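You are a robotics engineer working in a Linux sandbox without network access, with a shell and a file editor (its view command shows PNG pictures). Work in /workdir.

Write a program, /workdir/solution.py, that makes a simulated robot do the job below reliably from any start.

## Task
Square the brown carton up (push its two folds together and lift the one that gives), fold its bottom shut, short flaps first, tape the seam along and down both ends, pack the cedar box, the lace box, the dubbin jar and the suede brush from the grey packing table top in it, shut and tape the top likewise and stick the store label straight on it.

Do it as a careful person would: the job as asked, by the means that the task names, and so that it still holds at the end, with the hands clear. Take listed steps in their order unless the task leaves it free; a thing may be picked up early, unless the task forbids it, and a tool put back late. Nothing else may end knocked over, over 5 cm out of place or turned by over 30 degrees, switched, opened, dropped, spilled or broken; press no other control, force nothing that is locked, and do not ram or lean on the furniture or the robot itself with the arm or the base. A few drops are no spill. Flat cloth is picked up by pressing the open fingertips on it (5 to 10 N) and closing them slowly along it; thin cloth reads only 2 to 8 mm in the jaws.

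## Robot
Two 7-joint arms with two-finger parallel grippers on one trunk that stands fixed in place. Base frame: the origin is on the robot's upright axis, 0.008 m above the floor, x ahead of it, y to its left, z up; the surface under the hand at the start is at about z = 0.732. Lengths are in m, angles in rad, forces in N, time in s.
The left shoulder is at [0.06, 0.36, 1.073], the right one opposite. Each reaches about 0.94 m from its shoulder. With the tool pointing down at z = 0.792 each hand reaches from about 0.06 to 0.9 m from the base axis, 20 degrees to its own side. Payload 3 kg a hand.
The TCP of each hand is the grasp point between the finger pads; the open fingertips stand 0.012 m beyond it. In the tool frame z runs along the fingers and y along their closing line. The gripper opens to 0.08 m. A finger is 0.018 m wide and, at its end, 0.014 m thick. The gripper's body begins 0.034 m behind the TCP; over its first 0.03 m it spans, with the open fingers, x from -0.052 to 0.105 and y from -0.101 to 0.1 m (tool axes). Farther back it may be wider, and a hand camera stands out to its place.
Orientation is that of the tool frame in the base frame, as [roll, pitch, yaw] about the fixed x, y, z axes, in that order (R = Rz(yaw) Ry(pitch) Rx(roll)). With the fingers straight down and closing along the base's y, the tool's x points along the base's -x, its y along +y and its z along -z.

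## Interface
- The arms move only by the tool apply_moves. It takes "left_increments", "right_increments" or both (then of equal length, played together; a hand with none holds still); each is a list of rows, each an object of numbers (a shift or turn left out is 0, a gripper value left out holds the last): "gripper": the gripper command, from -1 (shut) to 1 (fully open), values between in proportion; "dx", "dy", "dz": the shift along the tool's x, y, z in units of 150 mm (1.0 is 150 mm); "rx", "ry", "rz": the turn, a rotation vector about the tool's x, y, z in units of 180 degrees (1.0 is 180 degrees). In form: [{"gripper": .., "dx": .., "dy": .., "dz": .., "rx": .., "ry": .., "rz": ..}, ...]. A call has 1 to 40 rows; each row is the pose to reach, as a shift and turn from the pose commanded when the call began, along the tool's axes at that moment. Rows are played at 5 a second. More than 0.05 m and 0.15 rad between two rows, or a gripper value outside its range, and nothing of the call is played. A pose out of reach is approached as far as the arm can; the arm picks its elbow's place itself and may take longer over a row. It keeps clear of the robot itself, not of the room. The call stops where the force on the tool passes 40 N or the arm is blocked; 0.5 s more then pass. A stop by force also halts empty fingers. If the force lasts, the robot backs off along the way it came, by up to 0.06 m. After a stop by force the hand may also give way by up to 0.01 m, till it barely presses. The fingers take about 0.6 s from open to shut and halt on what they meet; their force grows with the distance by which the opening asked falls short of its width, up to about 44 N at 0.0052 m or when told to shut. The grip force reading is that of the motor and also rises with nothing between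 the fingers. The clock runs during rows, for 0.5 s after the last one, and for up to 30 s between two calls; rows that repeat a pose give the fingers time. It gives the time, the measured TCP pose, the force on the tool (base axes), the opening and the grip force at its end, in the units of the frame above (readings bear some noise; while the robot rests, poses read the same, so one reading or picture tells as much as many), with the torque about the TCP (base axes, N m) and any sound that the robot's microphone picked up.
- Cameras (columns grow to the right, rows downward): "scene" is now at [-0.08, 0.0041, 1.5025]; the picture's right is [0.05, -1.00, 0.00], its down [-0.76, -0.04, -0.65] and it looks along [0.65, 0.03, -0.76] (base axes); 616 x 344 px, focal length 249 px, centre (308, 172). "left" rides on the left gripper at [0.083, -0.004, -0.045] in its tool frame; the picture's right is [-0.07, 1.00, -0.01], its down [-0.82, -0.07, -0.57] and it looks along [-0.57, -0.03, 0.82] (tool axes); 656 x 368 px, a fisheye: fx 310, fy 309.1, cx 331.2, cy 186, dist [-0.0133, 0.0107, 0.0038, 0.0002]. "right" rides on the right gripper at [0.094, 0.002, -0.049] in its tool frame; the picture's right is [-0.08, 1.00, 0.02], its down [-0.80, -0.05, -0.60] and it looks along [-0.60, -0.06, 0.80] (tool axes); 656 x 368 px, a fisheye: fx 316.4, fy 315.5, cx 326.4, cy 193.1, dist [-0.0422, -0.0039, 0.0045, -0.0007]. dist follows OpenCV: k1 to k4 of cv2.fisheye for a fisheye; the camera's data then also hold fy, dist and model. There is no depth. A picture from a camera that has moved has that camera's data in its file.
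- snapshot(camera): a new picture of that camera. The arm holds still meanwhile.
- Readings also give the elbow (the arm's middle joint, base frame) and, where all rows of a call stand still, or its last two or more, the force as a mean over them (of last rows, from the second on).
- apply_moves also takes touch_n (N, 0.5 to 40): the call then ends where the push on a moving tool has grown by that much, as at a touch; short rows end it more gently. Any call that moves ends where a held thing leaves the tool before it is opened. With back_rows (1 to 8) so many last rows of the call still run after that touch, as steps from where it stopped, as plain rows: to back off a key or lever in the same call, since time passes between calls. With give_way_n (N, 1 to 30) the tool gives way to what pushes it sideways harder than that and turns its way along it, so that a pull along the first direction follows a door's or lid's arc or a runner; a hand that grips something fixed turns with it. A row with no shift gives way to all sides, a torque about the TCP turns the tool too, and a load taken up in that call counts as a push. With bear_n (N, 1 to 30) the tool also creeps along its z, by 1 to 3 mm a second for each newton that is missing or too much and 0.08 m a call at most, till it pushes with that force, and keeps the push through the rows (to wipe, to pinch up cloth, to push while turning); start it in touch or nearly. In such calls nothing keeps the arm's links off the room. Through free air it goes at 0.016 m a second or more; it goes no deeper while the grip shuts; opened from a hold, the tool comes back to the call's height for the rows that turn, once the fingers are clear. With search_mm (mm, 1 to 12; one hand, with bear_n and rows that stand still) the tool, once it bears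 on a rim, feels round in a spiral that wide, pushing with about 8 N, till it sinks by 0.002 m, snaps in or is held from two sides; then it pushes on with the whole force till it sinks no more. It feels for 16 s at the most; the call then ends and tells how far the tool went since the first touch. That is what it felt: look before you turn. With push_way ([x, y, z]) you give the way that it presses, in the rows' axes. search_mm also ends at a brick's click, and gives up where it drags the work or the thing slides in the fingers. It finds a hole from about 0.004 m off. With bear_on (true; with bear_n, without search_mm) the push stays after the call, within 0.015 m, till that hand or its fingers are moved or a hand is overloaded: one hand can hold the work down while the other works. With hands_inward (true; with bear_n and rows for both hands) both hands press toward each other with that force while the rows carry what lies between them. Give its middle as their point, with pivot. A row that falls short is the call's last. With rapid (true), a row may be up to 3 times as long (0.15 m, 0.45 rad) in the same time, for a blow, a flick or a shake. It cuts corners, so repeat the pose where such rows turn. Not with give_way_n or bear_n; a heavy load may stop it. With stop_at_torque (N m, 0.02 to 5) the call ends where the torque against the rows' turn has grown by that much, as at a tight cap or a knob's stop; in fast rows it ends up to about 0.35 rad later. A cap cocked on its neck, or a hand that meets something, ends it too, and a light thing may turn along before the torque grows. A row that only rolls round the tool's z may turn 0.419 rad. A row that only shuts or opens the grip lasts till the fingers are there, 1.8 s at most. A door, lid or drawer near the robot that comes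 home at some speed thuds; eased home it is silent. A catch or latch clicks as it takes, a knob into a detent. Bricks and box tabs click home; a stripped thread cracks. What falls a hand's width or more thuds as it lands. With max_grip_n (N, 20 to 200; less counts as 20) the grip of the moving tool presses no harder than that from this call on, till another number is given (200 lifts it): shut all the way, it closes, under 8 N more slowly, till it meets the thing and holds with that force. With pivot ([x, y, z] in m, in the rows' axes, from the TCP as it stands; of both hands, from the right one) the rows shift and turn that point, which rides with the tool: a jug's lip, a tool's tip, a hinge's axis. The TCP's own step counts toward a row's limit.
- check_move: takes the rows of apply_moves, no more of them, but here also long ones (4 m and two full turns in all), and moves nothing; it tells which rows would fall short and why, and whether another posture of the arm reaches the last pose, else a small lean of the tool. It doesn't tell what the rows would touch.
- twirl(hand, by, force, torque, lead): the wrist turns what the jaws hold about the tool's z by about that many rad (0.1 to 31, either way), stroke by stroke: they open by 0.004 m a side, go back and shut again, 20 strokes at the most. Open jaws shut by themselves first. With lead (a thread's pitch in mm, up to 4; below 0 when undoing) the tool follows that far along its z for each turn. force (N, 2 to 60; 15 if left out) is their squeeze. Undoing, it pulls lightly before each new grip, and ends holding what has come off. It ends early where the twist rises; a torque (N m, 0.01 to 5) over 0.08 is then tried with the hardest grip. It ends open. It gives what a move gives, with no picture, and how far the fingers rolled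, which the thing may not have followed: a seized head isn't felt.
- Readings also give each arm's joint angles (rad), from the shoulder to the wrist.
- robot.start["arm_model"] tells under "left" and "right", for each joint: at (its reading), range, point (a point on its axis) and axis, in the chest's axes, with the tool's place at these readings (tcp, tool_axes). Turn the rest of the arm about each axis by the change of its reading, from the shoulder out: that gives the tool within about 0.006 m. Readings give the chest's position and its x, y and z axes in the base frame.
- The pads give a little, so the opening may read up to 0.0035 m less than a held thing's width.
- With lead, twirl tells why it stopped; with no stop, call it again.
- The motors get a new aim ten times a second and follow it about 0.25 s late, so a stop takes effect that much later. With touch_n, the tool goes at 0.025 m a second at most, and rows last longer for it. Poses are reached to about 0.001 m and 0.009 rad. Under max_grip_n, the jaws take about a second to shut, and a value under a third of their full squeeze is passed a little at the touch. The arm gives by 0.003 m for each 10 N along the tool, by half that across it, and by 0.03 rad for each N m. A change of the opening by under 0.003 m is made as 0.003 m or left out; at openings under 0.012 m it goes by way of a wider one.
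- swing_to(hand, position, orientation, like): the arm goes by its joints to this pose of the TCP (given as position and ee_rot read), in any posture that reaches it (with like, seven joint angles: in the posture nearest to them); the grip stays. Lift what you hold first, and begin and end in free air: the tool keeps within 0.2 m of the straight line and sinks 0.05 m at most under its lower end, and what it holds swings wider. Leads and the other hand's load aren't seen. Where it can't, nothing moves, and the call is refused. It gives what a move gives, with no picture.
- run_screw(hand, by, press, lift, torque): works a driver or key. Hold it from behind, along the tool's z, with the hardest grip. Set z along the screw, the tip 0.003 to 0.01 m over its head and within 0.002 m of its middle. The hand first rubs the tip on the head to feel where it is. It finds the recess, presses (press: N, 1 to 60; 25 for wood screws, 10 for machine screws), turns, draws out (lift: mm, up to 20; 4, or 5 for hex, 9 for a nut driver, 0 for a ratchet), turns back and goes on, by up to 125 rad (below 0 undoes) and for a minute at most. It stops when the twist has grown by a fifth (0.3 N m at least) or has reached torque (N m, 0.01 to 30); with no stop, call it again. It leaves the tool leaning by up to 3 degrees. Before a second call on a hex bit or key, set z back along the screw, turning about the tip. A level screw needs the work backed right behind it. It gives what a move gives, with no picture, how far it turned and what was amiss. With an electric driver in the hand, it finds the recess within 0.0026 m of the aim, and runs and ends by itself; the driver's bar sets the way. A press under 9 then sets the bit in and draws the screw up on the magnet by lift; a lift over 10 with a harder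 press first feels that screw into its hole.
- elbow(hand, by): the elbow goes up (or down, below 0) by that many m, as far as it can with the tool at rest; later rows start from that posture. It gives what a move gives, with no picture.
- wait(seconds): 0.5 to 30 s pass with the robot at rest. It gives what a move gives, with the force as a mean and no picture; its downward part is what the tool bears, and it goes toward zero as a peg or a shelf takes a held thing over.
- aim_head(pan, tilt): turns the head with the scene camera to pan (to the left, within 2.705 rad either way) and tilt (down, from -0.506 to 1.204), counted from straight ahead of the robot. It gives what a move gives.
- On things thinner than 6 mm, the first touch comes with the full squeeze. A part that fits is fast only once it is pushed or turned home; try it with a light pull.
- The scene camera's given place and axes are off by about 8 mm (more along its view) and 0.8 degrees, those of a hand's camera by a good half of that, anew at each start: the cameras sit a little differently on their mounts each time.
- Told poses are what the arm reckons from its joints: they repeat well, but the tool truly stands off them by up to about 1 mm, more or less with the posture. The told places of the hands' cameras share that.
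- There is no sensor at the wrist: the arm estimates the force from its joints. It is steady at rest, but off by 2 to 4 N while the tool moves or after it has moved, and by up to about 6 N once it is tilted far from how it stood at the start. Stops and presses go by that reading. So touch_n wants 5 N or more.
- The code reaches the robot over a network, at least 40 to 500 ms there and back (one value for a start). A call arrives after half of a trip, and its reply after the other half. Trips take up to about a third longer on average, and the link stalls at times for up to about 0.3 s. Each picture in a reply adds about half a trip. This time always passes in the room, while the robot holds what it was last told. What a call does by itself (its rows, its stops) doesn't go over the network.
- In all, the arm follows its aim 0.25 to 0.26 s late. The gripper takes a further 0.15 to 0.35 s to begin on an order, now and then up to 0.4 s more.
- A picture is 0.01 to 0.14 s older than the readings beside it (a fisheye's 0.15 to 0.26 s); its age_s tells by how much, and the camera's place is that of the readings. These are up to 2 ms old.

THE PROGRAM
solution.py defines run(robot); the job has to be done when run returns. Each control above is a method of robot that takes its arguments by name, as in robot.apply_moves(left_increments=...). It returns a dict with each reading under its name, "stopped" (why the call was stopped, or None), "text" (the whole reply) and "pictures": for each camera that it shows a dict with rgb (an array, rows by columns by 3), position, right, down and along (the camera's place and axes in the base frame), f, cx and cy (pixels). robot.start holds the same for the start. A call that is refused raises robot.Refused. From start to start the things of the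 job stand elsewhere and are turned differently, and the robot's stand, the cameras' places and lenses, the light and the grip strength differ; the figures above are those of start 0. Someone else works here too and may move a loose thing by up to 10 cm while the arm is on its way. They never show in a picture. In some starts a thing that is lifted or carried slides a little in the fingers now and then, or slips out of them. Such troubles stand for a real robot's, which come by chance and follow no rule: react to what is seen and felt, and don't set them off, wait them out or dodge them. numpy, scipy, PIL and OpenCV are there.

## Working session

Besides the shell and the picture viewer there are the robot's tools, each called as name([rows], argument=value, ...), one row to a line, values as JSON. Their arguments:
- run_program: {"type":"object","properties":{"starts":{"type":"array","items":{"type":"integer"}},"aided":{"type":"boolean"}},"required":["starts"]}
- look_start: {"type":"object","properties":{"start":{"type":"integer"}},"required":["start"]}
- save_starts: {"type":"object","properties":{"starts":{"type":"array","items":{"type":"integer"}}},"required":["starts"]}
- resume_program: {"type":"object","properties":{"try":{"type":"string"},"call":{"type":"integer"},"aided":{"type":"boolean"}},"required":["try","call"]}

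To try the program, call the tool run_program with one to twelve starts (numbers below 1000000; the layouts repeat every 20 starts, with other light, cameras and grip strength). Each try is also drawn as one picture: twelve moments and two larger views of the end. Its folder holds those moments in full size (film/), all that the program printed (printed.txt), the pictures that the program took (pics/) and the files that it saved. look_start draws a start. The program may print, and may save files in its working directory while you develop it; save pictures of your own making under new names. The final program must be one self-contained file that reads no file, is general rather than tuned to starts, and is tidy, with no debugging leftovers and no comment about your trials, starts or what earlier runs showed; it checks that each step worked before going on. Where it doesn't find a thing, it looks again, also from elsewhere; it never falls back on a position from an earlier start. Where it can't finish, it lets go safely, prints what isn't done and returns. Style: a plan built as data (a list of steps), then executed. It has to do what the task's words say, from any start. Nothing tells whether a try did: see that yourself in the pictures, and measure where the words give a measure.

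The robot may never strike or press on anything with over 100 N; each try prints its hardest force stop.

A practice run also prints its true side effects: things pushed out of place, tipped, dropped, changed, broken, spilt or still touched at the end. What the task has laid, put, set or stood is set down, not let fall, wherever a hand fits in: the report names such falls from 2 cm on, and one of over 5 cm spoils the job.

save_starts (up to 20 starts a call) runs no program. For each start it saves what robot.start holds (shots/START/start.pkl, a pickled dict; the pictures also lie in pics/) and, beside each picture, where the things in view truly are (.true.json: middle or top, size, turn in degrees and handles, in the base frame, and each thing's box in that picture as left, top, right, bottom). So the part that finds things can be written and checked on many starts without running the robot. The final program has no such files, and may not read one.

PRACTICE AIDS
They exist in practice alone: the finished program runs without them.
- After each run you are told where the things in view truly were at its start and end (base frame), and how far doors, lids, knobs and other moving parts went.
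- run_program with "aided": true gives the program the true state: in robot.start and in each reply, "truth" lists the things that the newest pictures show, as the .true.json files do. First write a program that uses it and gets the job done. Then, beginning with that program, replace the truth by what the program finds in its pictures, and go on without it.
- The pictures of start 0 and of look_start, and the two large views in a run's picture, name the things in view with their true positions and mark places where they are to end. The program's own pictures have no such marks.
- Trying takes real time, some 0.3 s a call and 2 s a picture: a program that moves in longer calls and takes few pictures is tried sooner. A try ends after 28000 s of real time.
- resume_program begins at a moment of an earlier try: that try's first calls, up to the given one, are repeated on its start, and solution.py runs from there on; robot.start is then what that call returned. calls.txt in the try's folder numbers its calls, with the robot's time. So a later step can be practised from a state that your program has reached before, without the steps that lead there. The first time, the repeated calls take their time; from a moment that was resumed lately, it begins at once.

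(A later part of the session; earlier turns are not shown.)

```bash
cd /workdir && cat src/00_head.py src/10_geom.py src/20_arms.py
```

```text
"""Make up the brown carton, pack it, tape it and label it.

The job is the list PLAN at the end of this file; run() carries it out step by step.
Lengths are in metres and angles in degrees, unless a name says otherwise.
"""
import contextlib
import functools
import itertools
import re
from collections import namedtuple

import cv2
import numpy as np
from scipy import ndimage
from scipy.spatial import ConvexHull, cKDTree
from scipy.spatial.transform import Rotation

X, Y, Z = np.eye(3)
HANDS = ('left', 'right')
SIDE = {'left': 1, 'right': -1}

# The carton: its creases, its flaps and its board.
LONG, SHORT, WALL, FLAP, BOARD = 0.22, 0.15, 0.101, 0.076, 0.0035
FLAT_LENGTH, TUBE_LENGTH, FLAT_THICKNESS, FLAT_ANGLE = LONG + SHORT, WALL + 2 * FLAP, 0.012, 2
END = LONG / 2 + BOARD                         # from the middle to the outside of a short wall
RIM_ON_FLAPS, RIM_UPRIGHT = 0.176, 0.1025      # height of the upper long flaps' creases

# About how far the upper flaps (right long, far short, left long, near short) are folded in at each stage.
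OPEN, SHORTS_IN, HALF_SHUT, SHUT = (0, 0, 0, 0), (0, 58, 0, 58), (48, 90, 44, 90), (90, 90, 90, 90)
SPREAD, SPREAD_SHORTS_IN = (-50, 0, -50, 0), (-50, 58, -50, 58)

# The goods: their size; how far from the middle, how deep and at what lean they are gripped;
# and the roll, tilt and place (e, s, up) of the hand that sets them down in the carton.
Good = namedtuple('Good', 'size grip stow')
GOODS = {'suede brush': Good((0.11, 0.036, 0.032), (0.02, 0.004, 17), (-33, 25, 0.0, 0.017, 0.053)),
         'cedar box': Good((0.1, 0.05, 0.036), (0.015, 0.004, 12), (0, 20, 0.004, 0.013, 0.05)),
         'lace box': Good((0.095, 0.04, 0.026), (0.008, 0.004, 15), (-33, 15, -0.004, 0.008, 0.072)),
         'dubbin jar': Good((0.052, 0.052, 0.044), (0.0, 0.008, 8), (0, 8, 0.003, 0.002, 0.083))}

# The tape gun, in its own frame: x toward the nose, z along the roll's axle.
GUN_WIDTH, ROLLER_RADIUS = 0.058, 0.0125
GUN_HANDLE_Y, GUN_ROLLER = -0.017, np.array([0.141, -0.05, GUN_WIDTH / 2])
GUN_SEAT = (-0.029, 0.033)           # x and z of the grip on the handle, with a finger against the roll
HIGH_GUN_SEAT = (-0.029, 0.042)      # keeps the palm above the label feeder

LABEL_LENGTH, LABEL_WIDTH, FEEDER_HEIGHT = 0.09, 0.06, 0.075
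LABEL_OFF_SEAM = -0.036      # the label goes on the right long flap
FIXTURES = ('blue store box', 'green store box', 'leaflet', 'tape gun', 'label')
TABLE_WIDTH, TABLE_HEIGHT = 1.2, 0.74      # the height is a first guess, till it is measured


class Trouble(Exception):
    """A step did not go as it should."""


class Blocked(Trouble):
    """A move was stopped or fell short."""


class Slipped(Trouble):
    """What the hand held is no longer in it."""


def expect(condition, complaint):
    if not condition:
        raise Trouble(complaint)


# ---------------------------------------------------------------- geometry

def sin(degrees):
    return np.sin(np.radians(degrees))


def cos(degrees):
    return np.cos(np.radians(degrees))


def ramp(x, low, high):
    return np.clip((x - low) / (high - low), 0, 1)


def unit(v):
    v = np.asarray(v, float)
    return v / np.maximum(np.linalg.norm(v, axis=-1, keepdims=True), 1e-12)


def heading(v):
    return float(np.degrees(np.arctan2(v[1], v[0])))


def wrap(angle, period=360):
    return (angle + period / 2) % period - period / 2


def rot(axis, degrees):
    return Rotation.from_rotvec(unit(axis) * np.radians(degrees)).as_matrix()


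def pointing(fingers, camera):
    """Tool orientation with the fingers along one direction and the camera toward another."""
    z = unit(fingers)
    x = unit(camera - np.dot(camera, z) * z)
    return np.column_stack([x, np.cross(z, x), z])


def leaning(toward, degrees, camera):
    """Tool orientation with the fingers down and tipped toward a level direction."""
    return pointing(toward * sin(degrees) - Z * cos(degrees), camera)


def upright(camera_heading):
    return pointing(-Z, rot(Z, camera_heading) @ X)


class Pose(namedtuple('Pose', 'p R width', defaults=[None])):
    """Place and orientation of a tool, and the opening of its jaws (None leaves them be)."""

    def moved(self, shift):
        return self._replace(p=self.p + shift)

    def world(self, points):
        return self.p + np.asarray(points) @ self.R.T

    def jaws(self, width):
        return self._replace(width=width)


class Place:
    """A level frame on the table: e runs along a thing, s to the left of that."""

    def __init__(self, origin, yaw):
        self.origin, self.yaw = np.array(origin, float), float(yaw)
        self.e = np.array([cos(yaw), sin(yaw), 0.0])
        self.s = np.array([-sin(yaw), cos(yaw), 0.0])
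        self.axes = np.array([self.e, self.s, Z])
        self.values = np.array([*self.origin, self.yaw])

    def __call__(self, e=0.0, s=0.0, z=0.0):
        return self.origin + e * self.e + s * self.s + z * Z

    def world(self, points):
        return self.origin + np.asarray(points) @ self.axes

    def put(self, solids):
        return [self.world(solid) for solid in solids]

    def local(self, points):
        return (np.asarray(points) - self.origin) @ self.axes.T

    def shifted(self, e=0.0, s=0.0, z=0.0, turn=0.0):
        return Place(self(e, s, z), self.yaw + turn)

    def toward(self, other, share, turn_share=None):
        turn = wrap(other.yaw - self.yaw) * (share if turn_share is None else turn_share)
        return Place(self.origin + share * (other.origin - self.origin), self.yaw + turn)

    def distance(self, other):
        return float(np.linalg.norm((self.origin - other.origin)[:2]))

    def near(self, other, distance, turn):
        return self.distance(other) < distance and abs(wrap(self.yaw - other.yaw)) < turn


ORIGIN = Place((0, 0, 0), 0)


def lattice(e, s, z=0.0):
    return np.stack(np.broadcast_arrays(np.reshape(e, (-1, 1)), np.reshape(s, (1, -1)), z), -1).astype(float)


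def patch(length, width, z, e=0.0, s=0.0, count=(5, 3)):
    return lattice(e + length * np.linspace(-0.5, 0.5, count[0]),
                   s + width * np.linspace(-0.5, 0.5, count[1]), z).reshape(-1, 3)


def border(length, width, z, count=(8, 5)):
    return np.vstack([patch(length, width, z, count=(count[0], 2)),
                      patch(length, 0.6 * width, z, count=(2, count[1] - 2))])


def ring(radius, z, e=0.0, s=0.0, count=16):
    angles = np.arange(count) * 360 / count
    return np.column_stack([e + radius * cos(angles), s + radius * sin(angles), np.full(count, z)])


def prism(base, rise):
    """A convex solid, as its two end faces."""
    return np.array([base, np.add(base, rise)], float)


def block(length, width, top, e=0.0, s=0.0, foot=0.0):
    return prism(patch(length, width, foot, e, s, (2, 2))[[0, 1, 3, 2]], (top - foot) * Z)


def drum(radius, top, e=0.0, s=0.0, foot=0.0):
    return prism(ring(radius, foot, e, s), (top - foot) * Z)


def corners_of(solids):
    return np.vstack([solid.reshape(-1, 3) for solid in solids])


@functools.lru_cache(1000)
def hull(coordinates):
    planes = np.unique(ConvexHull(np.reshape(coordinates, (-1, 3))).equations.round(7), axis=0)
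    return planes[:, :3], planes[:, 3]


def planes_of(solid):
    return hull(tuple(solid.flat))


def edge_samples(solids, spacing):
    """Points along the solids' edges, each as two corner numbers and the share of the way between them."""
    pairs, first = [], 0
    for solid in solids:
        n = solid.shape[1]
        for k in range(n):
            pairs += [(first + a, first + b) for a, b in ((k, (k + 1) % n), (n + k, n + (k + 1) % n), (k, n + k))]
        first += 2 * n
    corners = corners_of(solids)
    counts = [int(round(np.linalg.norm(corners[a] - corners[b]) / spacing)) for a, b in pairs]
    ends = np.repeat(pairs, counts, axis=0)
    return ends[:, 0], ends[:, 1], np.concatenate([(np.arange(n) + 0.5) / max(n, 1) for n in counts])[:, None]


def wireframe(solids):
    corners, (a, b, share) = corners_of(solids), edge_samples(solids, 0.025)
    return np.vstack([corners, corners[a] + share * (corners[b] - corners[a])])


def first_hit(solids, eye, points):
    """How far along the way from the eye to each point the solids are met (1: at the point, inf: never)."""
    first = np.full(points.shape[:-1], np.inf)
    for normals, offsets in map(planes_of, solids):
        along = (points - eye) @ normals.T + 1e-12
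        cut = -(normals @ eye + offsets) / along
        enters, leaves = np.where(along < 0, cut, 0).max(-1), np.where(along > 0, cut, np.inf).min(-1)
        first = np.where(enters < leaves, np.minimum(first, enters), first)
    return first


def clearance(points, solids):
    """The least gap between each set of points and the solids. Heights are better known, so they count threefold."""
    scale = np.array([1, 1, 3])
    return np.min([(points @ (normals * scale).T + offsets).max(-1).min(-1)
                   for normals, offsets in (planes_of(solid * scale) for solid in solids)], axis=0)


# ---------------------------------------------------------------- the arms

ROW_LIMIT, JAW_LIMIT = 40, 0.08
Hold = namedtuple('Hold', 'least_width put_back')
WRIST_STOP = {'left': -40, 'right': 55}     # camera heading that a wrist cannot turn through


def tip_and_twist(hand, R):
    """An orientation as the tipping of the fingers and the twist about them (rad)."""
    z = R[:, 2]
    tipping = unit(np.cross(-Z, z)) * np.arccos(np.clip(-z[2], -1, 1))
    twist = heading(Rotation.from_rotvec(-tipping).apply(R[:, 0]))
    twist = (twist - WRIST_STOP[hand]) % 360 + WRIST_STOP[hand]
    return np.array([tipping[0], tipping[1], np.radians(twist)])


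def orientation(angles):
    return Rotation.from_rotvec([angles[0], angles[1], 0]).as_matrix() @ upright(np.degrees(angles[2]))


def angle_between(A, B):
    return Rotation.from_matrix(A.T @ B).magnitude()


def near_miss(report):
    """The number of the row that only just fell short, at the end of the arm's range, if the report tells of one."""
    misses = re.findall(r'row (\d+): .*?short by ([\d.]+) m and ([\d.]+) rad', report)
    if misses and 'meet' not in report and all(float(far) < 0.012 and float(turn) < 0.06 for _, far, turn in misses):
        return int(misses[0][0])
    return None


class Arms:
    """Moves the hands along poses given in the base frame."""

    def __init__(self, robot):
        self.robot = robot
        self.readings = dict(robot.start)
        self.aim = {hand: self.pose(hand) for hand in HANDS}      # what each hand was last told
        self.holds = dict.fromkeys(HANDS)                         # what each hand holds; only release() opens it

    def pose(self, hand):
        R = Rotation.from_euler('xyz', self.readings[hand + '_ee_rot']).as_matrix()
        return Pose(np.array(self.readings[hand + '_position'], float), R)

    def width(self, hand):
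        return float(self.readings[hand + '_gripper_width'])

    def force(self, hand):
        return np.array(self.readings[hand + '_ft_force'], float)

    def call(self, control, **arguments):
        try:
            reply = getattr(self.robot, control)(**arguments)
        except self.robot.Refused as refusal:
            raise Blocked(refusal) from None
        self.readings.update(reply)
        return reply

    def rows(self, paths, step, turn):
        """Paths cut into rows of at most that step (m) and turn (rad), in time with each other."""
        rows = {hand: [] for hand in paths}
        last = {hand: np.r_[self.aim[hand].p, tip_and_twist(hand, self.aim[hand].R)] for hand in paths}
        for poses in zip(*paths.values()):
            goal = {hand: np.r_[pose.p, tip_and_twist(hand, pose.R)] for hand, pose in zip(paths, poses)}
            gaps = [goal[hand] - last[hand] for hand in paths]
            count = max(max(np.linalg.norm(d[:3]) / step, (np.hypot(*d[3:5]) + abs(d[5])) / turn) for d in gaps)
            count = max(1, int(np.ceil(count - 1e-6)))
            for hand, pose in zip(paths, poses):
                for v in np.linspace(last[hand], goal[hand], count + 1)[1:]:
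                    rows[hand].append(Pose(v[:3], orientation(v[3:]), pose.width))
            last = goal
        return rows

    def increments(self, rows):
        arguments = {}
        for hand, poses in rows.items():
            start, coded = self.aim[hand], []
            for pose in poses:
                shift = start.R.T @ (pose.p - start.p) / 0.15
                turn = Rotation.from_matrix(start.R.T @ pose.R).as_rotvec() / np.pi
                row = dict(zip(('dx', 'dy', 'dz', 'rx', 'ry', 'rz'), map(float, [*shift, *turn])))
                if pose.width is not None:
                    row['gripper'] = -1.0 if self.holds[hand] else float(np.clip(2 * pose.width / JAW_LIMIT - 1, -1, 1))
                coded.append(row)
            arguments[hand + '_increments'] = coded
        return arguments

    def go(self, paths, step=0.04, turn=0.14, hold=0, **options):
        """Play {hand: poses}. Returns whether a touch that was asked for ended the move."""
        rows = {hand: poses + poses[-1:] * hold for hand, poses in self.rows(paths, step, turn).items()}
        alarms = 0
        while any(rows.values()):
            count = min(len(list(itertools.takewhile(lambda pose: angle_between(self.aim[hand].R, pose.R) < 2.9,
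                                                     poses[:ROW_LIMIT]))) for hand, poses in rows.items())
            reply = self.call('apply_moves', **self.increments({h: r[:count] for h, r in rows.items()}), **options)
            reason = reply['stopped'] or ('out of reach' if 'out of reach' in reply['text'] else None)
            for hand, poses in rows.items():
                self.aim[hand] = self.pose(hand) if reason else poses[count - 1].jaws(None)
            for hand in rows:
                self.check_hold(hand)
            if reason and 'left the tool' in reason and alarms < 3:
                alarms += 1
                row = re.search(r'row (\d+)', reason)
                count = int(row.group(1)) - 1 if row else count
            elif reason == 'out of reach' and near_miss(reply['text']):
                count = near_miss(reply['text'])
            elif reason and 'touch_n' in options and 'out of reach' not in reason:
                return True
            elif reason:
                raise Blocked(reason)
            rows = {hand: poses[count:] for hand, poses in rows.items()}
        return False

    def move(self, hand, *poses, **options):
        return self.go({hand: poses}, **options)

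    def both(self, *pairs, **options):
        """Play (left pose, right pose) pairs."""
        return self.go(dict(zip(HANDS, zip(*pairs))), **options)

    def shift(self, hand, by, width=None, **options):
        return self.move(hand, self.aim[hand].moved(by).jaws(width), **options)

    def settle(self, *hands):
        """In free air a hand is where it was told to be."""
        for hand in hands:
            self.aim[hand] = self.pose(hand)

    def repose(self, hand, joints):
        """Bring an arm into the posture nearest to these joint angles (rad), if it can, with the hand where it is."""
        aim = self.aim[hand]
        with contextlib.suppress(Blocked):
            self.call('swing_to', hand=hand, position=aim.p.tolist(), like=[float(angle) for angle in joints],
                      orientation=Rotation.from_matrix(aim.R).as_euler('xyz').tolist())

    def straighten(self, hand):
        """The elbow wanders as an arm works: bring it back in line with the hand."""
        joints = self.readings[hand + '_joint angles']
        if abs(joints[2]) > 0.25:
            self.repose(hand, (joints[0] + joints[2], 0, 0, *joints[3:]))

    def back_off(self, hand):
        self.shift(hand, 0.005 * Z - 0.035 * self.aim[hand].R[:, 2], step=0.01)

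    def shut(self, hand, force=200):
        """Shut the jaws, and tell how wide they stay."""
        opening = self.width(hand)
        self.holds[hand] = Hold(0, lambda: self.release(hand, opening))
        self.shift(hand, 0, width=0, hold=4, max_grip_n=force)
        return self.width(hand)

    def pinch_flap(self, hand):
        expect(self.shut(hand) > 0.001, 'the flap is not between the fingers')
        self.holds[hand] = self.holds[hand]._replace(least_width=0.001)

    def put_back(self, hand):
        if self.holds[hand]:
            self.holds[hand].put_back()

    def check_hold(self, hand):
        if self.holds[hand] and self.width(hand) < self.holds[hand].least_width:
            self.holds[hand] = None
            raise Slipped(f'the {hand} hand is empty')

    def release(self, hand, *widths):
        self.holds[hand] = None
        self.move(hand, *[self.aim[hand].jaws(width) for width in widths], hold=2, max_grip_n=200)

    def bear(self, hand, newtons):
        """Press down with that force; it stays on while the other hand works."""
        aim = self.aim[hand]
        self.move(hand, aim, hold=5, bear_n=newtons, bear_on=True, push_way=[float(v) for v in aim.R.T @ -Z])
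        self.aim[hand] = Pose(self.pose(hand).p - 0.0003 * newtons * Z, aim.R)
```

```bash
cd /workdir && cat src/30_poses.py src/40_camera.py
```

```text
# ---------------------------------------------------------------- where the hands go

TIP = 0.011      # from the TCP to the fingertips


def fingertip(point, R, width, edge=0, side=0.0):
    """The pose that puts the fingertips on a point: edge 1 is their camera side, -1 the other."""
    return Pose(point - R @ [0.009 * edge, side, TIP], R, width)


def sliding(flat, hold, up):
    """Both hands side by side on the flat carton."""
    line = flat.shifted(*hold[:2], turn=hold[2])
    return tuple(fingertip(line(0, 0.1 * side, FLAT_THICKNESS + up), pointing(-Z, side * line.s), 0)
                 for side in (1, -1))


def at_folds(flat, a, b, tilt_a, tilt_b):
    """Both hands against the folds of the lying carton, which are at a and b (along, up)."""
    return tuple(fingertip(flat(along - FLAT_LENGTH / 2, 0, up), leaning(inward, tilt, -inward), 0, edge=-1)
                 for (along, up), tilt, inward in ((a, tilt_a, flat.e), (b, tilt_b, -flat.e)))


def prising(flat, angle, squeeze, up=0.0, bite=0.0):
    """The folds pushed together and the right one lifted, till the walls stand at that angle.

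    The fingertips' edges have to meet the folds level with the creases, or the carton locks; bite raises the right one.
    """
    return at_folds(flat, (squeeze / 2, up + BOARD + 0.001),
                    (LONG + SHORT * cos(angle) - squeeze / 2, up + BOARD + 0.0013 + SHORT * sin(angle) + bite), 7, 12)


def overbending(flat, angle, slope, tilt_a, tilt_b, squeeze, lift):
    """The open carton between the hands, with the line between its folds rising at that slope."""
    diagonal = np.array([LONG + SHORT * cos(angle), SHORT * sin(angle)])
    rocked = max(heading(diagonal) - slope, 0)
    a = np.array([LONG - LONG * cos(rocked), LONG * sin(rocked) + lift + BOARD])
    b = a + (np.linalg.norm(diagonal) - squeeze) * np.array([cos(slope), sin(slope)])
    return at_folds(flat, a, b, tilt_a, tilt_b)


# Angle between the walls, slope between the folds, lean of each hand, squeeze and lift.
OVERBENDING = ((55, 12, 12, 12, 0.003, 0.004), (70, 5, 18, 14, 0.002, 0.006), (90, 0, 25, 16, 0.001, 0.008),
               (108, 0, 31, 16, 0, 0.008), (126, 0, 40, 16, 0, 0.008))
CARRYING = (115, 0, 33, 16, 0, 0.05)
EASING = ((115, 0, 33, 16, 0, 0.015), (115, 12, 38, 12, 0, 0.004), (105, 18, 36, 12, 0, 0.002),
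          (95, 22, 32, 12, 0, 0.002),
          (85, 25, 27, 12, 0, 0.002), (75, 27, 21, 12, 0, 0.002))


def upending(tube, height, angle, lift, width=0):
    """The right hand on the upper bottom flap of the lying tube, which is tipped up by that angle."""
    turn = rot(-tube.e, angle)
    middle = tube(0, 0, TUBE_LENGTH / 2 * sin(angle) + (height / 2 + 0.002) * cos(angle) + lift)
    return Pose(middle + turn @ (-(TUBE_LENGTH / 2 - 0.02) * tube.s + height / 2 * Z),
                turn @ pointing(tube.s, tube.e), width)


def on_flap(crease, inward, angle, radius, off):
    """A point off the outer face of a flap that is folded inward by that angle."""
    return crease + radius * (sin(angle) * inward + cos(angle) * Z) + off * (sin(angle) * Z - cos(angle) * inward)


def on_bottom_short_flaps(rim, angle, off=0.0, up=0.0):
    """Both hands on the short flaps of the carton that stands crosswise, leaning out past its upright long flaps."""
    return tuple(Pose(on_flap(rim(end * LONG / 2, -0.008, up - BOARD), -end * rim.e, angle, 0.042, 0.0175 + off),
                      leaning(-end * rim.e, 42, -rim.s), 0) for end in (-1, 1))


def on_top_short_flaps(rim, angle, off=0.0, up=0.0):
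    """The left hand on the far short flap and the right on the near one, equally far from the creases."""
    poses = []
    for end, tilt in ((1, 10), (-1, 40)):
        inward = -end * rim.e
        R = leaning(inward, tilt, end * rim.s)
        bulk = 0.014 * abs((cos(angle) * inward - sin(angle) * Z) @ R[:, 1])
        radius = np.interp(angle, [0, 30, 80], [0.068 - 0.014 * sin(tilt), 0.066 - 0.014 * sin(tilt + 30), 0.043])
        poses.append(fingertip(on_flap(rim(end * LONG / 2, 0, up - BOARD), inward, angle, radius, bulk + off), R, 0))
    return tuple(poses)


def holding_short_flaps(rim, up):
    return Pose(rim(0, 0.04, up + 0.002), pointing(-Z, rim.s), JAW_LIMIT)


def on_long_flap(rim, hand, angle, up=0.0, by_edge=False):
    """A hand on the long flap on its side. The right one ends nearly upright, to hold the carton.

    An empty carton would slide from a plain push, so there the sloping fingertips press on the flap's edge.
    """
    inward = -SIDE[hand] * rim.s
    last_tilt = {'left': 38, 'right': 17}[hand]
    tilt = np.interp(angle, [-25, 0, 57, 90] if by_edge else [-20, 20, 57, 90], [33 * by_edge, 33, 33, last_tilt])
    R = leaning(inward, tilt, -inward)
    off = BOARD + 0.018 * sin(max(0, angle + tilt - 90))
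    if by_edge:
        radius, off = np.interp(angle, [0, 12, 35, 55, 90],
                                [0.083, 0.079, 0.077, 0.072, 0.06]), off * ramp(angle, 0, 40)
    else:
        radius = np.interp(angle, [-25, -10, 50, 90], [FLAP, 0.066, 0.066, 0.055])
    point = on_flap(rim(0.03, SIDE[hand] * SHORT / 2, up), inward, angle, radius, off)
    return fingertip(point + R[:, 2] * TIP * ramp(angle, -10, -25), R, JAW_LIMIT, edge=-1)


def holding_long_flaps(face, up, width):
    return fingertip(face(-0.07, 0, up), leaning(face.e, 10, -face.e), width, edge=1)


def pressing(face, e, s, up, width=0, tilt=10):
    """The left fingertips on the carton's upper face."""
    return fingertip(face(e, s, up), leaning(-face.s, tilt, face.s), width, edge=1)


def spreading(rim, angle, radius=0.062):
    """Both hands inside the long flaps, which are bent outward by that angle."""
    return tuple(Pose(on_flap(rim(0, side * SHORT / 2), side * rim.s, angle, radius, 0.017),
                      leaning(-side * rim.s, 18 - 10 * ramp(angle, 0, 45), side * rim.s), 0) for side in (1, -1))


def holding_gun(origin, axes, seat=GUN_SEAT):
    return Pose(origin + axes @ [seat[0], GUN_HANDLE_Y, seat[1]], axes @ pointing(-Z, -X))


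def gun_in_hand(hand, seat, points):
    """Where points of the gun are, with the hand at that pose."""
    grip = holding_gun(0, np.eye(3), seat)
    return hand.world((points - grip.p) @ grip.R)


def rearing_gun(place, share, seat=GUN_SEAT):
    """The gun part of the way from lying at a place to hanging nose down.

    Its nose stays just over the table meanwhile: held out level, its weight would twist it in the fingers.
    """
    axes = rot(Z, place.yaw * (1 - share)) @ rot(Y, 75 * share) @ rot(X, 90 * share ** 1.5)
    pose = holding_gun(0, axes, seat)
    lowest = (corners_of(KINDS['tape gun'].solids) @ axes[2]).min()
    into_reach = np.clip(0.55 - place.origin[0], -0.15, 0.06) * share
    return Pose(place(seat[0] + into_reach, GUN_HANDLE_Y, pose.p[2] - lowest + 0.003 * (share > 0)), pose.R)


def at_handle_end(place, side, lean, e=-0.171, up=0.027):
    """The right hand on the end of the fallen gun's handle, with its camera toward the nose (side 1) or away from it."""
    return Pose(place(e, 0, up), leaning(place.e, lean, side * place.e), 0.05)


def taping(face, e, up, pitch, seat=GUN_SEAT):
    """The gun over the seam, nose down by that pitch, with the roller's axle at (e, up)."""
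    axes = rot(face.s, pitch) @ np.column_stack([face.e, Z, -face.s])
    return holding_gun(face(e, 0, up) - axes @ GUN_ROLLER, axes, seat)


def clamping(place, angle, below, squeeze, lift):
    """Both hands against the long walls, that far below the taped face, with the carton turned over by that angle."""
    half = (RIM_ON_FLAPS + BOARD) / 2
    turn, tilt = rot(place.s, angle), 13 * (1 - angle / 90)
    middle = place(0, 0, (LONG / 2 + BOARD) * abs(sin(angle)) + half * abs(cos(angle)) + lift)
    edge = -1 if tilt > 0 else 1
    poses = []
    for inward in (-place.s, place.s):
        point = -0.05 * place.e + (half - below - 0.009 * edge) * Z - inward * (SHORT / 2 + BOARD + 0.001 - squeeze)
        poses.append(fingertip(middle + turn @ point, turn @ leaning(inward, 90 - tilt, -Z), JAW_LIMIT, edge))
    return tuple(poses)


def reaching_in(place, roll, tilt, e, s, up, width=None):
    """The left hand in the open carton, with its palm lengthwise between the short walls."""
    R = rot(place.s, -roll) @ rot(place.e, tilt) @ pointing(-Z, place.s)
    return Pose(place(e + 0.074 * (R[:, 2] @ place.e), s, up), R, width)


def gripping(name, place, turn, lean=None):
    """The left hand round one of the goods, with its camera turned by that angle from the thing's length."""
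    (_, width, height), (off_middle, depth, packing_lean), _ = GOODS[name]
    along = place.shifted(turn=turn)
    return Pose(along(off_middle, 0, height - depth), leaning(along.e, packing_lean if lean is None else lean, along.e),
                width + 0.024)


def dragging(name, place, R):
    """A hand turned by R, with its shut fingertips on top of a thing."""
    pose = fingertip(place.origin, R, 0)
    sunk = place.origin[2] - pose.world(corners_of(fingers(0)))[:, 2].min()
    return pose.moved((corners_of(KINDS[name].solids)[:, 2].max() + sunk) * Z)


def peeling(label, side, slant, out, up, width):
    """The right hand at a front corner of the label, with its lower pad that far outside it and above the feeder.

    The fingers come from that side, or slant from there toward the front.
    """
    toward = -side * label.s * cos(slant) - label.e * sin(slant)
    R = leaning(toward, 57, side * np.cross(Z, toward))
    pad = label(0.0355 + 0.003 * sin(slant), side * 0.026, FEEDER_HEIGHT + up) - out * toward
    return Pose(pad + R[:, 1] * np.sign(R[2, 1]) * width / 2, R, width)


def laying_label(spot, side, slant, up, width, back=0.0, dip=3):
    """The right hand that holds the label by that corner, level over a spot."""
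    toward = spot.s * cos(slant) + side * spot.e * sin(slant)
    return Pose(spot(-side * 0.0355, -LABEL_WIDTH / 2, up + width / 2) - back * toward,
                rot(spot.s, dip * side) @ pointing(toward, side * np.cross(Z, toward)), width)


# ---------------------------------------------------------------- seeing

# How much a pixel is of a tint, from u = (r - g) / mean, w = (g - b) / mean and its light against the table's.
TINTS = {
    'edge': lambda u, w, light: ramp(sum(ndimage.gaussian_gradient_magnitude(x, 2) for x in (u, w, np.log(light))),
                                     0.008, 0.04),
    'paper': lambda u, w, light: ramp(np.hypot(u, w), 0.26, 0.16) * ramp(light, 0.35, 0.5),
    'tan': lambda u, w, light: ramp(w, 0.09, 0.22) * ramp(u, -0.06, 0.02) * ramp(u - w, 0.4, 0.2),
    'wood': lambda u, w, light: ramp(w, 0.06, 0.14) * ramp(u, -0.06, 0) * ramp(u - w, 0.3, 0.1) * ramp(light, 0.5, 0.8),
    'orange': lambda u, w, light: ramp(u + w, 0.75, 0.95) * ramp(w, 0.2, 0.35),
    'red': lambda u, w, light: ramp(u - w, 0.06, 0.3) * ramp(u, 0.05, 0.15),
    'scarlet': lambda u, w, light: ramp(u - w, 0.4, 0.7) * ramp(u, 0.4, 0.6),
    'blue': lambda u, w, light: ramp(-u - w, 0.08, 0.3) * ramp(w, 0.05, 0),
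    'green': lambda u, w, light: ramp(w - u, 0.1, 0.35) * ramp(u, 0.02, -0.04) * ramp(w, 0, 0.08),
    'dark': lambda u, w, light: ramp(light, 0.85, 0.5) * ramp(np.hypot(u, w), 0.6, 0.35),
}
# Mixes of r, g and b in which a tint stands out against the table, shadows or not.
CONTRASTS = {'tan': (0.4, 0.6, -1), 'red': (1, -1.5, 0.5), 'scarlet': (0.5, -1, 0.5), 'blue': (-0.7, -0.3, 1),
             'green': (-1, 1.5, -0.5), 'white': (0.15, 0.15, 0.15), 'paper': (-0.1, 0, 0.4)}


def table_hue(hues):
    """Of many hues, the one that is both common and pale."""
    alike = np.linalg.norm(hues[:, None] - hues, axis=2) < 0.035
    return np.median(hues[alike[np.argmax(alike.sum(1) * (0.7 - np.ptp(hues, axis=1)))]], axis=0)


class Camera:
    """What is learnt about a camera: its mounting error as a shift and a turn (rad), and the hue it gives to grey."""

    def __init__(self, doubt):
        self.doubt, self.error, self.hue = np.repeat(doubt, 3), np.zeros(6), None


class View:
    """One picture, with the pose of the hand that carried the camera."""

    def __init__(self, camera, picture, tool=None):
        self.camera, self.tool, self.layers = camera, tool, {}
        self.told_position = np.array(picture['position'], float)
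        self.told_axes = np.array([picture['right'], picture['down'], picture['along']], float)
        self.focal = np.array([picture['f'], picture.get('fy', picture['f'])], float)
        self.centre = np.array([picture['cx'], picture['cy']], float)
        self.fisheye = np.r_[1, picture['dist']][::-1] if picture.get('model') == 'fisheye' else None
        self.rgb = cv2.GaussianBlur(np.asarray(picture['rgb'], np.float32), (0, 0), 0.6) + 1
        hues, light = self.rgb / self.rgb.mean(2, keepdims=True), self.rgb.mean(2)
        if camera.hue is None:
            pixels = self.pixels(patch(0.3, 1.0, TABLE_HEIGHT, e=0.6, count=(15, 40)))
            column, row = pixels[self.shows(pixels)].astype(int).T
            camera.hue = table_hue(np.vstack([np.ones(3), hues[row, column]]))
        grey = (np.abs(hues - camera.hue).max(2) < 0.04) & (light > 50)
        self.rgb /= camera.hue * np.median(np.append(light[grey], 150))

    @property
    def position(self):
        return self.told_position + self.camera.error[:3] @ self.told_axes

    @property
    def axes(self):
        return cv2.Rodrigues(self.camera.error[3:])[0] @ self.told_axes

    def pixels(self, points):
        q = (np.asarray(points, float) - self.position) @ self.axes.T
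        if self.fisheye is None:
            return q[..., :2] / np.maximum(q[..., 2:], 0.01) * self.focal + self.centre
        off_axis = np.arctan2(np.hypot(q[..., 0], q[..., 1]), q[..., 2])[..., None]
        radius = off_axis * np.polyval(self.fisheye, np.minimum(off_axis, 1.2) ** 2)
        return unit(q[..., :2]) * radius * self.focal + self.centre

    def shows(self, pixels, margin=1):
        inside = ((pixels > margin) & (pixels < np.array(self.rgb.shape[1::-1]) - 1 - margin)).all(-1)
        if self.fisheye is None:
            return inside
        return inside & (np.linalg.norm(pixels - self.centre, axis=-1) < 0.46 * self.rgb.shape[1] - margin)

    def tint(self, name):
        if name not in self.layers:
            r, g, b = cv2.split(self.rgb)
            light = (r + g + b) / 3 + 0.02
            self.layers[name] = TINTS[name]((r - g) / light, (g - b) / light, light)
        return self.layers[name]

    def contrast(self, name):
        return np.maximum(self.rgb @ np.float32(CONTRASTS[name]), -0.02)


def sample(image, pixels):
    return ndimage.map_coordinates(image, [pixels[..., 1], pixels[..., 0]], order=1, mode='nearest')


def tint_at(views, tint, points):
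    """How much of that tint the views see at these points; nearer views count for more."""
    total, weights = 0, 1e-9
    for view in views:
        pixels = view.pixels(points)
        sight = view.position - points
        weight = view.shows(pixels) * np.abs(sight[..., 2]) / np.linalg.norm(sight, axis=-1) ** 3
        total, weights = total + weight * sample(view.tint(tint), pixels), weights + weight
    return total / weights


def search(views, marks, around, reach, turns, cell, allowed=None):
    """The place within reach (e, s) of another that best shows the marks (tint, weight, points), and its score."""
    pad = int(max(np.linalg.norm(points[:, :2], axis=1).max() for _, _, points in marks) / cell) + 1
    e, s = (np.arange(-int(r / cell) - pad, int(r / cell) + pad + 1) * cell for r in reach)
    maps = {key: tint_at(views, key[0], around.world(lattice(e, s, key[1]))).astype(np.float32)
            for key in {(tint, points[0, 2]) for tint, _, points in marks}}
    rows, columns = len(e) - 2 * pad, len(s) - 2 * pad
    barred = 0 if allowed is None else np.where(allowed(around.world(lattice(e[pad:-pad], s[pad:-pad]))), 0, 10)
    best = (None, -np.inf)
    for turn in turns:
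        score = np.zeros((rows, columns), np.float32)
        for tint, weight, points in marks:
            for i, j, _ in np.rint(points @ rot(Z, turn).T / cell).astype(int) + pad:
                score += weight / len(points) * maps[tint, points[0, 2]][i:i + rows, j:j + columns]
        score = cv2.GaussianBlur(score, (0, 0), 0.6) - barred
        i, j = np.unravel_index(score.argmax(), score.shape)
        if score[i, j] > best[1]:
            best = (around.shifted(e[i + pad], s[j + pad], turn=turn), float(score[i, j]))
    return best


def outline(view, solids, points, tangents):
    """Which edge points lie on the solids' outline in that view, and the outward normals in the picture."""
    eye = view.position
    pixel = unit(np.cross(tangents, points - eye)) * np.linalg.norm(points - eye, axis=1)[:, None] / view.focal[0]
    covered = np.isfinite(first_hit(solids, eye, points + np.reshape([-2.5, -0.2, 0.2, 2.5], (4, 1, 1)) * pixel))
    outward = (covered[0] & ~covered[2] & ~covered[3]) * 1.0 - (covered[3] & ~covered[1] & ~covered[0])
    pixels = view.pixels(points)
    chosen = np.flatnonzero((outward != 0) & view.shows(pixels, 4))
    if view.tool is not None:
        chosen = chosen[first_hit([view.tool.world(finger) for finger in fingers(view.tool.width, 0.003)],
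                                  eye, points[chosen]) > 1]
    return chosen, unit(view.pixels(points + outward[:, None] * pixel) - pixels)[chosen]


def nearest_edges(image, pixels, normals, span):
    """How many pixels outward of each point the image falls off most sharply, and whether it does at all."""
    offsets = np.arange(-round(span) - 1.5, round(span) + 1.6, 0.5)
    lines = pixels[:, None] + offsets[:, None] * normals[:, None]
    profile = sum(sample(image, lines + shift * (normals[:, None, ::-1] * [1, -1])) for shift in (-1.2, 0, 1.2)) / 3
    fall, offsets = profile[:, :-4] - profile[:, 4:], offsets[2:-2]
    peaks = (fall[:, 1:-1] >= fall[:, :-2]) & (fall[:, 1:-1] > fall[:, 2:])
    best = (peaks * fall[:, 1:-1] * np.exp(-0.5 * (offsets[1:-1] / span) ** 2)).argmax(1) + 1
    before, peak, after = (fall[np.arange(len(best)), best + k] for k in (-1, 0, 1))
    shift = np.clip((after - before) / np.maximum(2 * peak - before - after, 1e-6), -1, 1) / 4
    return offsets[best] + shift, peak > max(0.025, 0.25 * np.percentile(peak, 75))


Fit = namedtuple('Fit', 'values agreement')


def fit_outline(views, shape, guess, doubt, tint, spans=(0.02, 0.012, 0.006, 0.003, 0.002), loose=()):
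    """Tune the values of shape(values), a list of solids, till their outline lies on the edges in the views.

    doubt tells how far each guess may be off. The errors of the loose cameras are tuned too.
    """
    doubts = np.concatenate([doubt, *(camera.doubt for camera in loose)])
    prior = np.r_[guess, np.zeros(6 * len(loose))]
    state = np.concatenate([guess, *(camera.error for camera in loose)])

    def corners_at(state):
        for camera, error in zip(loose, state[len(guess):].reshape(-1, 6)):
            camera.error = error
        return corners_of(shape(state[:len(guess)]))

    a, b, share = edge_samples(shape(guess), np.ptp(corners_at(state), axis=0).max() / 30)
    agreement = 0.0
    for span in spans:
        corners, solids, matches = corners_at(state), shape(state[:len(guess)]), []
        points = corners[a] + share * (corners[b] - corners[a])
        for view in views:
            chosen, normals = outline(view, solids, points, corners[b] - corners[a])
            if len(chosen) > 3:
                scale = view.focal[0] / np.linalg.norm(points.mean(0) - view.position)
                pixels = view.pixels(points[chosen])
                offsets, found = nearest_edges(view.contrast(tint), pixels, normals, max(2.0, span * scale))
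                matches.append((view, chosen, normals, pixels + offsets[:, None] * normals,
                                found, max(0.6, span * scale / 4)))
        if not matches:
            break

        def misses(state):
            corners = corners_at(state)
            points = corners[a] + share * (corners[b] - corners[a])
            return np.concatenate([((view.pixels(points[chosen]) - targets) * normals).sum(1)
                                   for view, chosen, normals, targets, _, _ in matches])

        miss, found = misses(state), np.concatenate([m[4] for m in matches])
        leeway = np.concatenate([np.full(len(m[1]), m[5]) for m in matches])
        slopes = np.column_stack([(misses(state + 0.01 * nudge) - miss) / 0.01 for nudge in np.diag(doubts)])
        change = np.zeros(len(state))
        for widening in (4, 3, 2, 1.5, 1, 1):
            weights = found / (1 + ((miss + slopes @ change) / (widening * leeway)) ** 2) ** 2
            change = -np.linalg.solve(slopes.T @ (weights[:, None] * slopes) + np.eye(len(state)),
                                      slopes.T @ (weights * miss) + (state - prior) / doubts)
        state = state + change * doubts
        agreement = float(np.mean(found & (np.abs(misses(state)) < 1.5)))
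    return Fit(state[:len(guess)], agreement)
```

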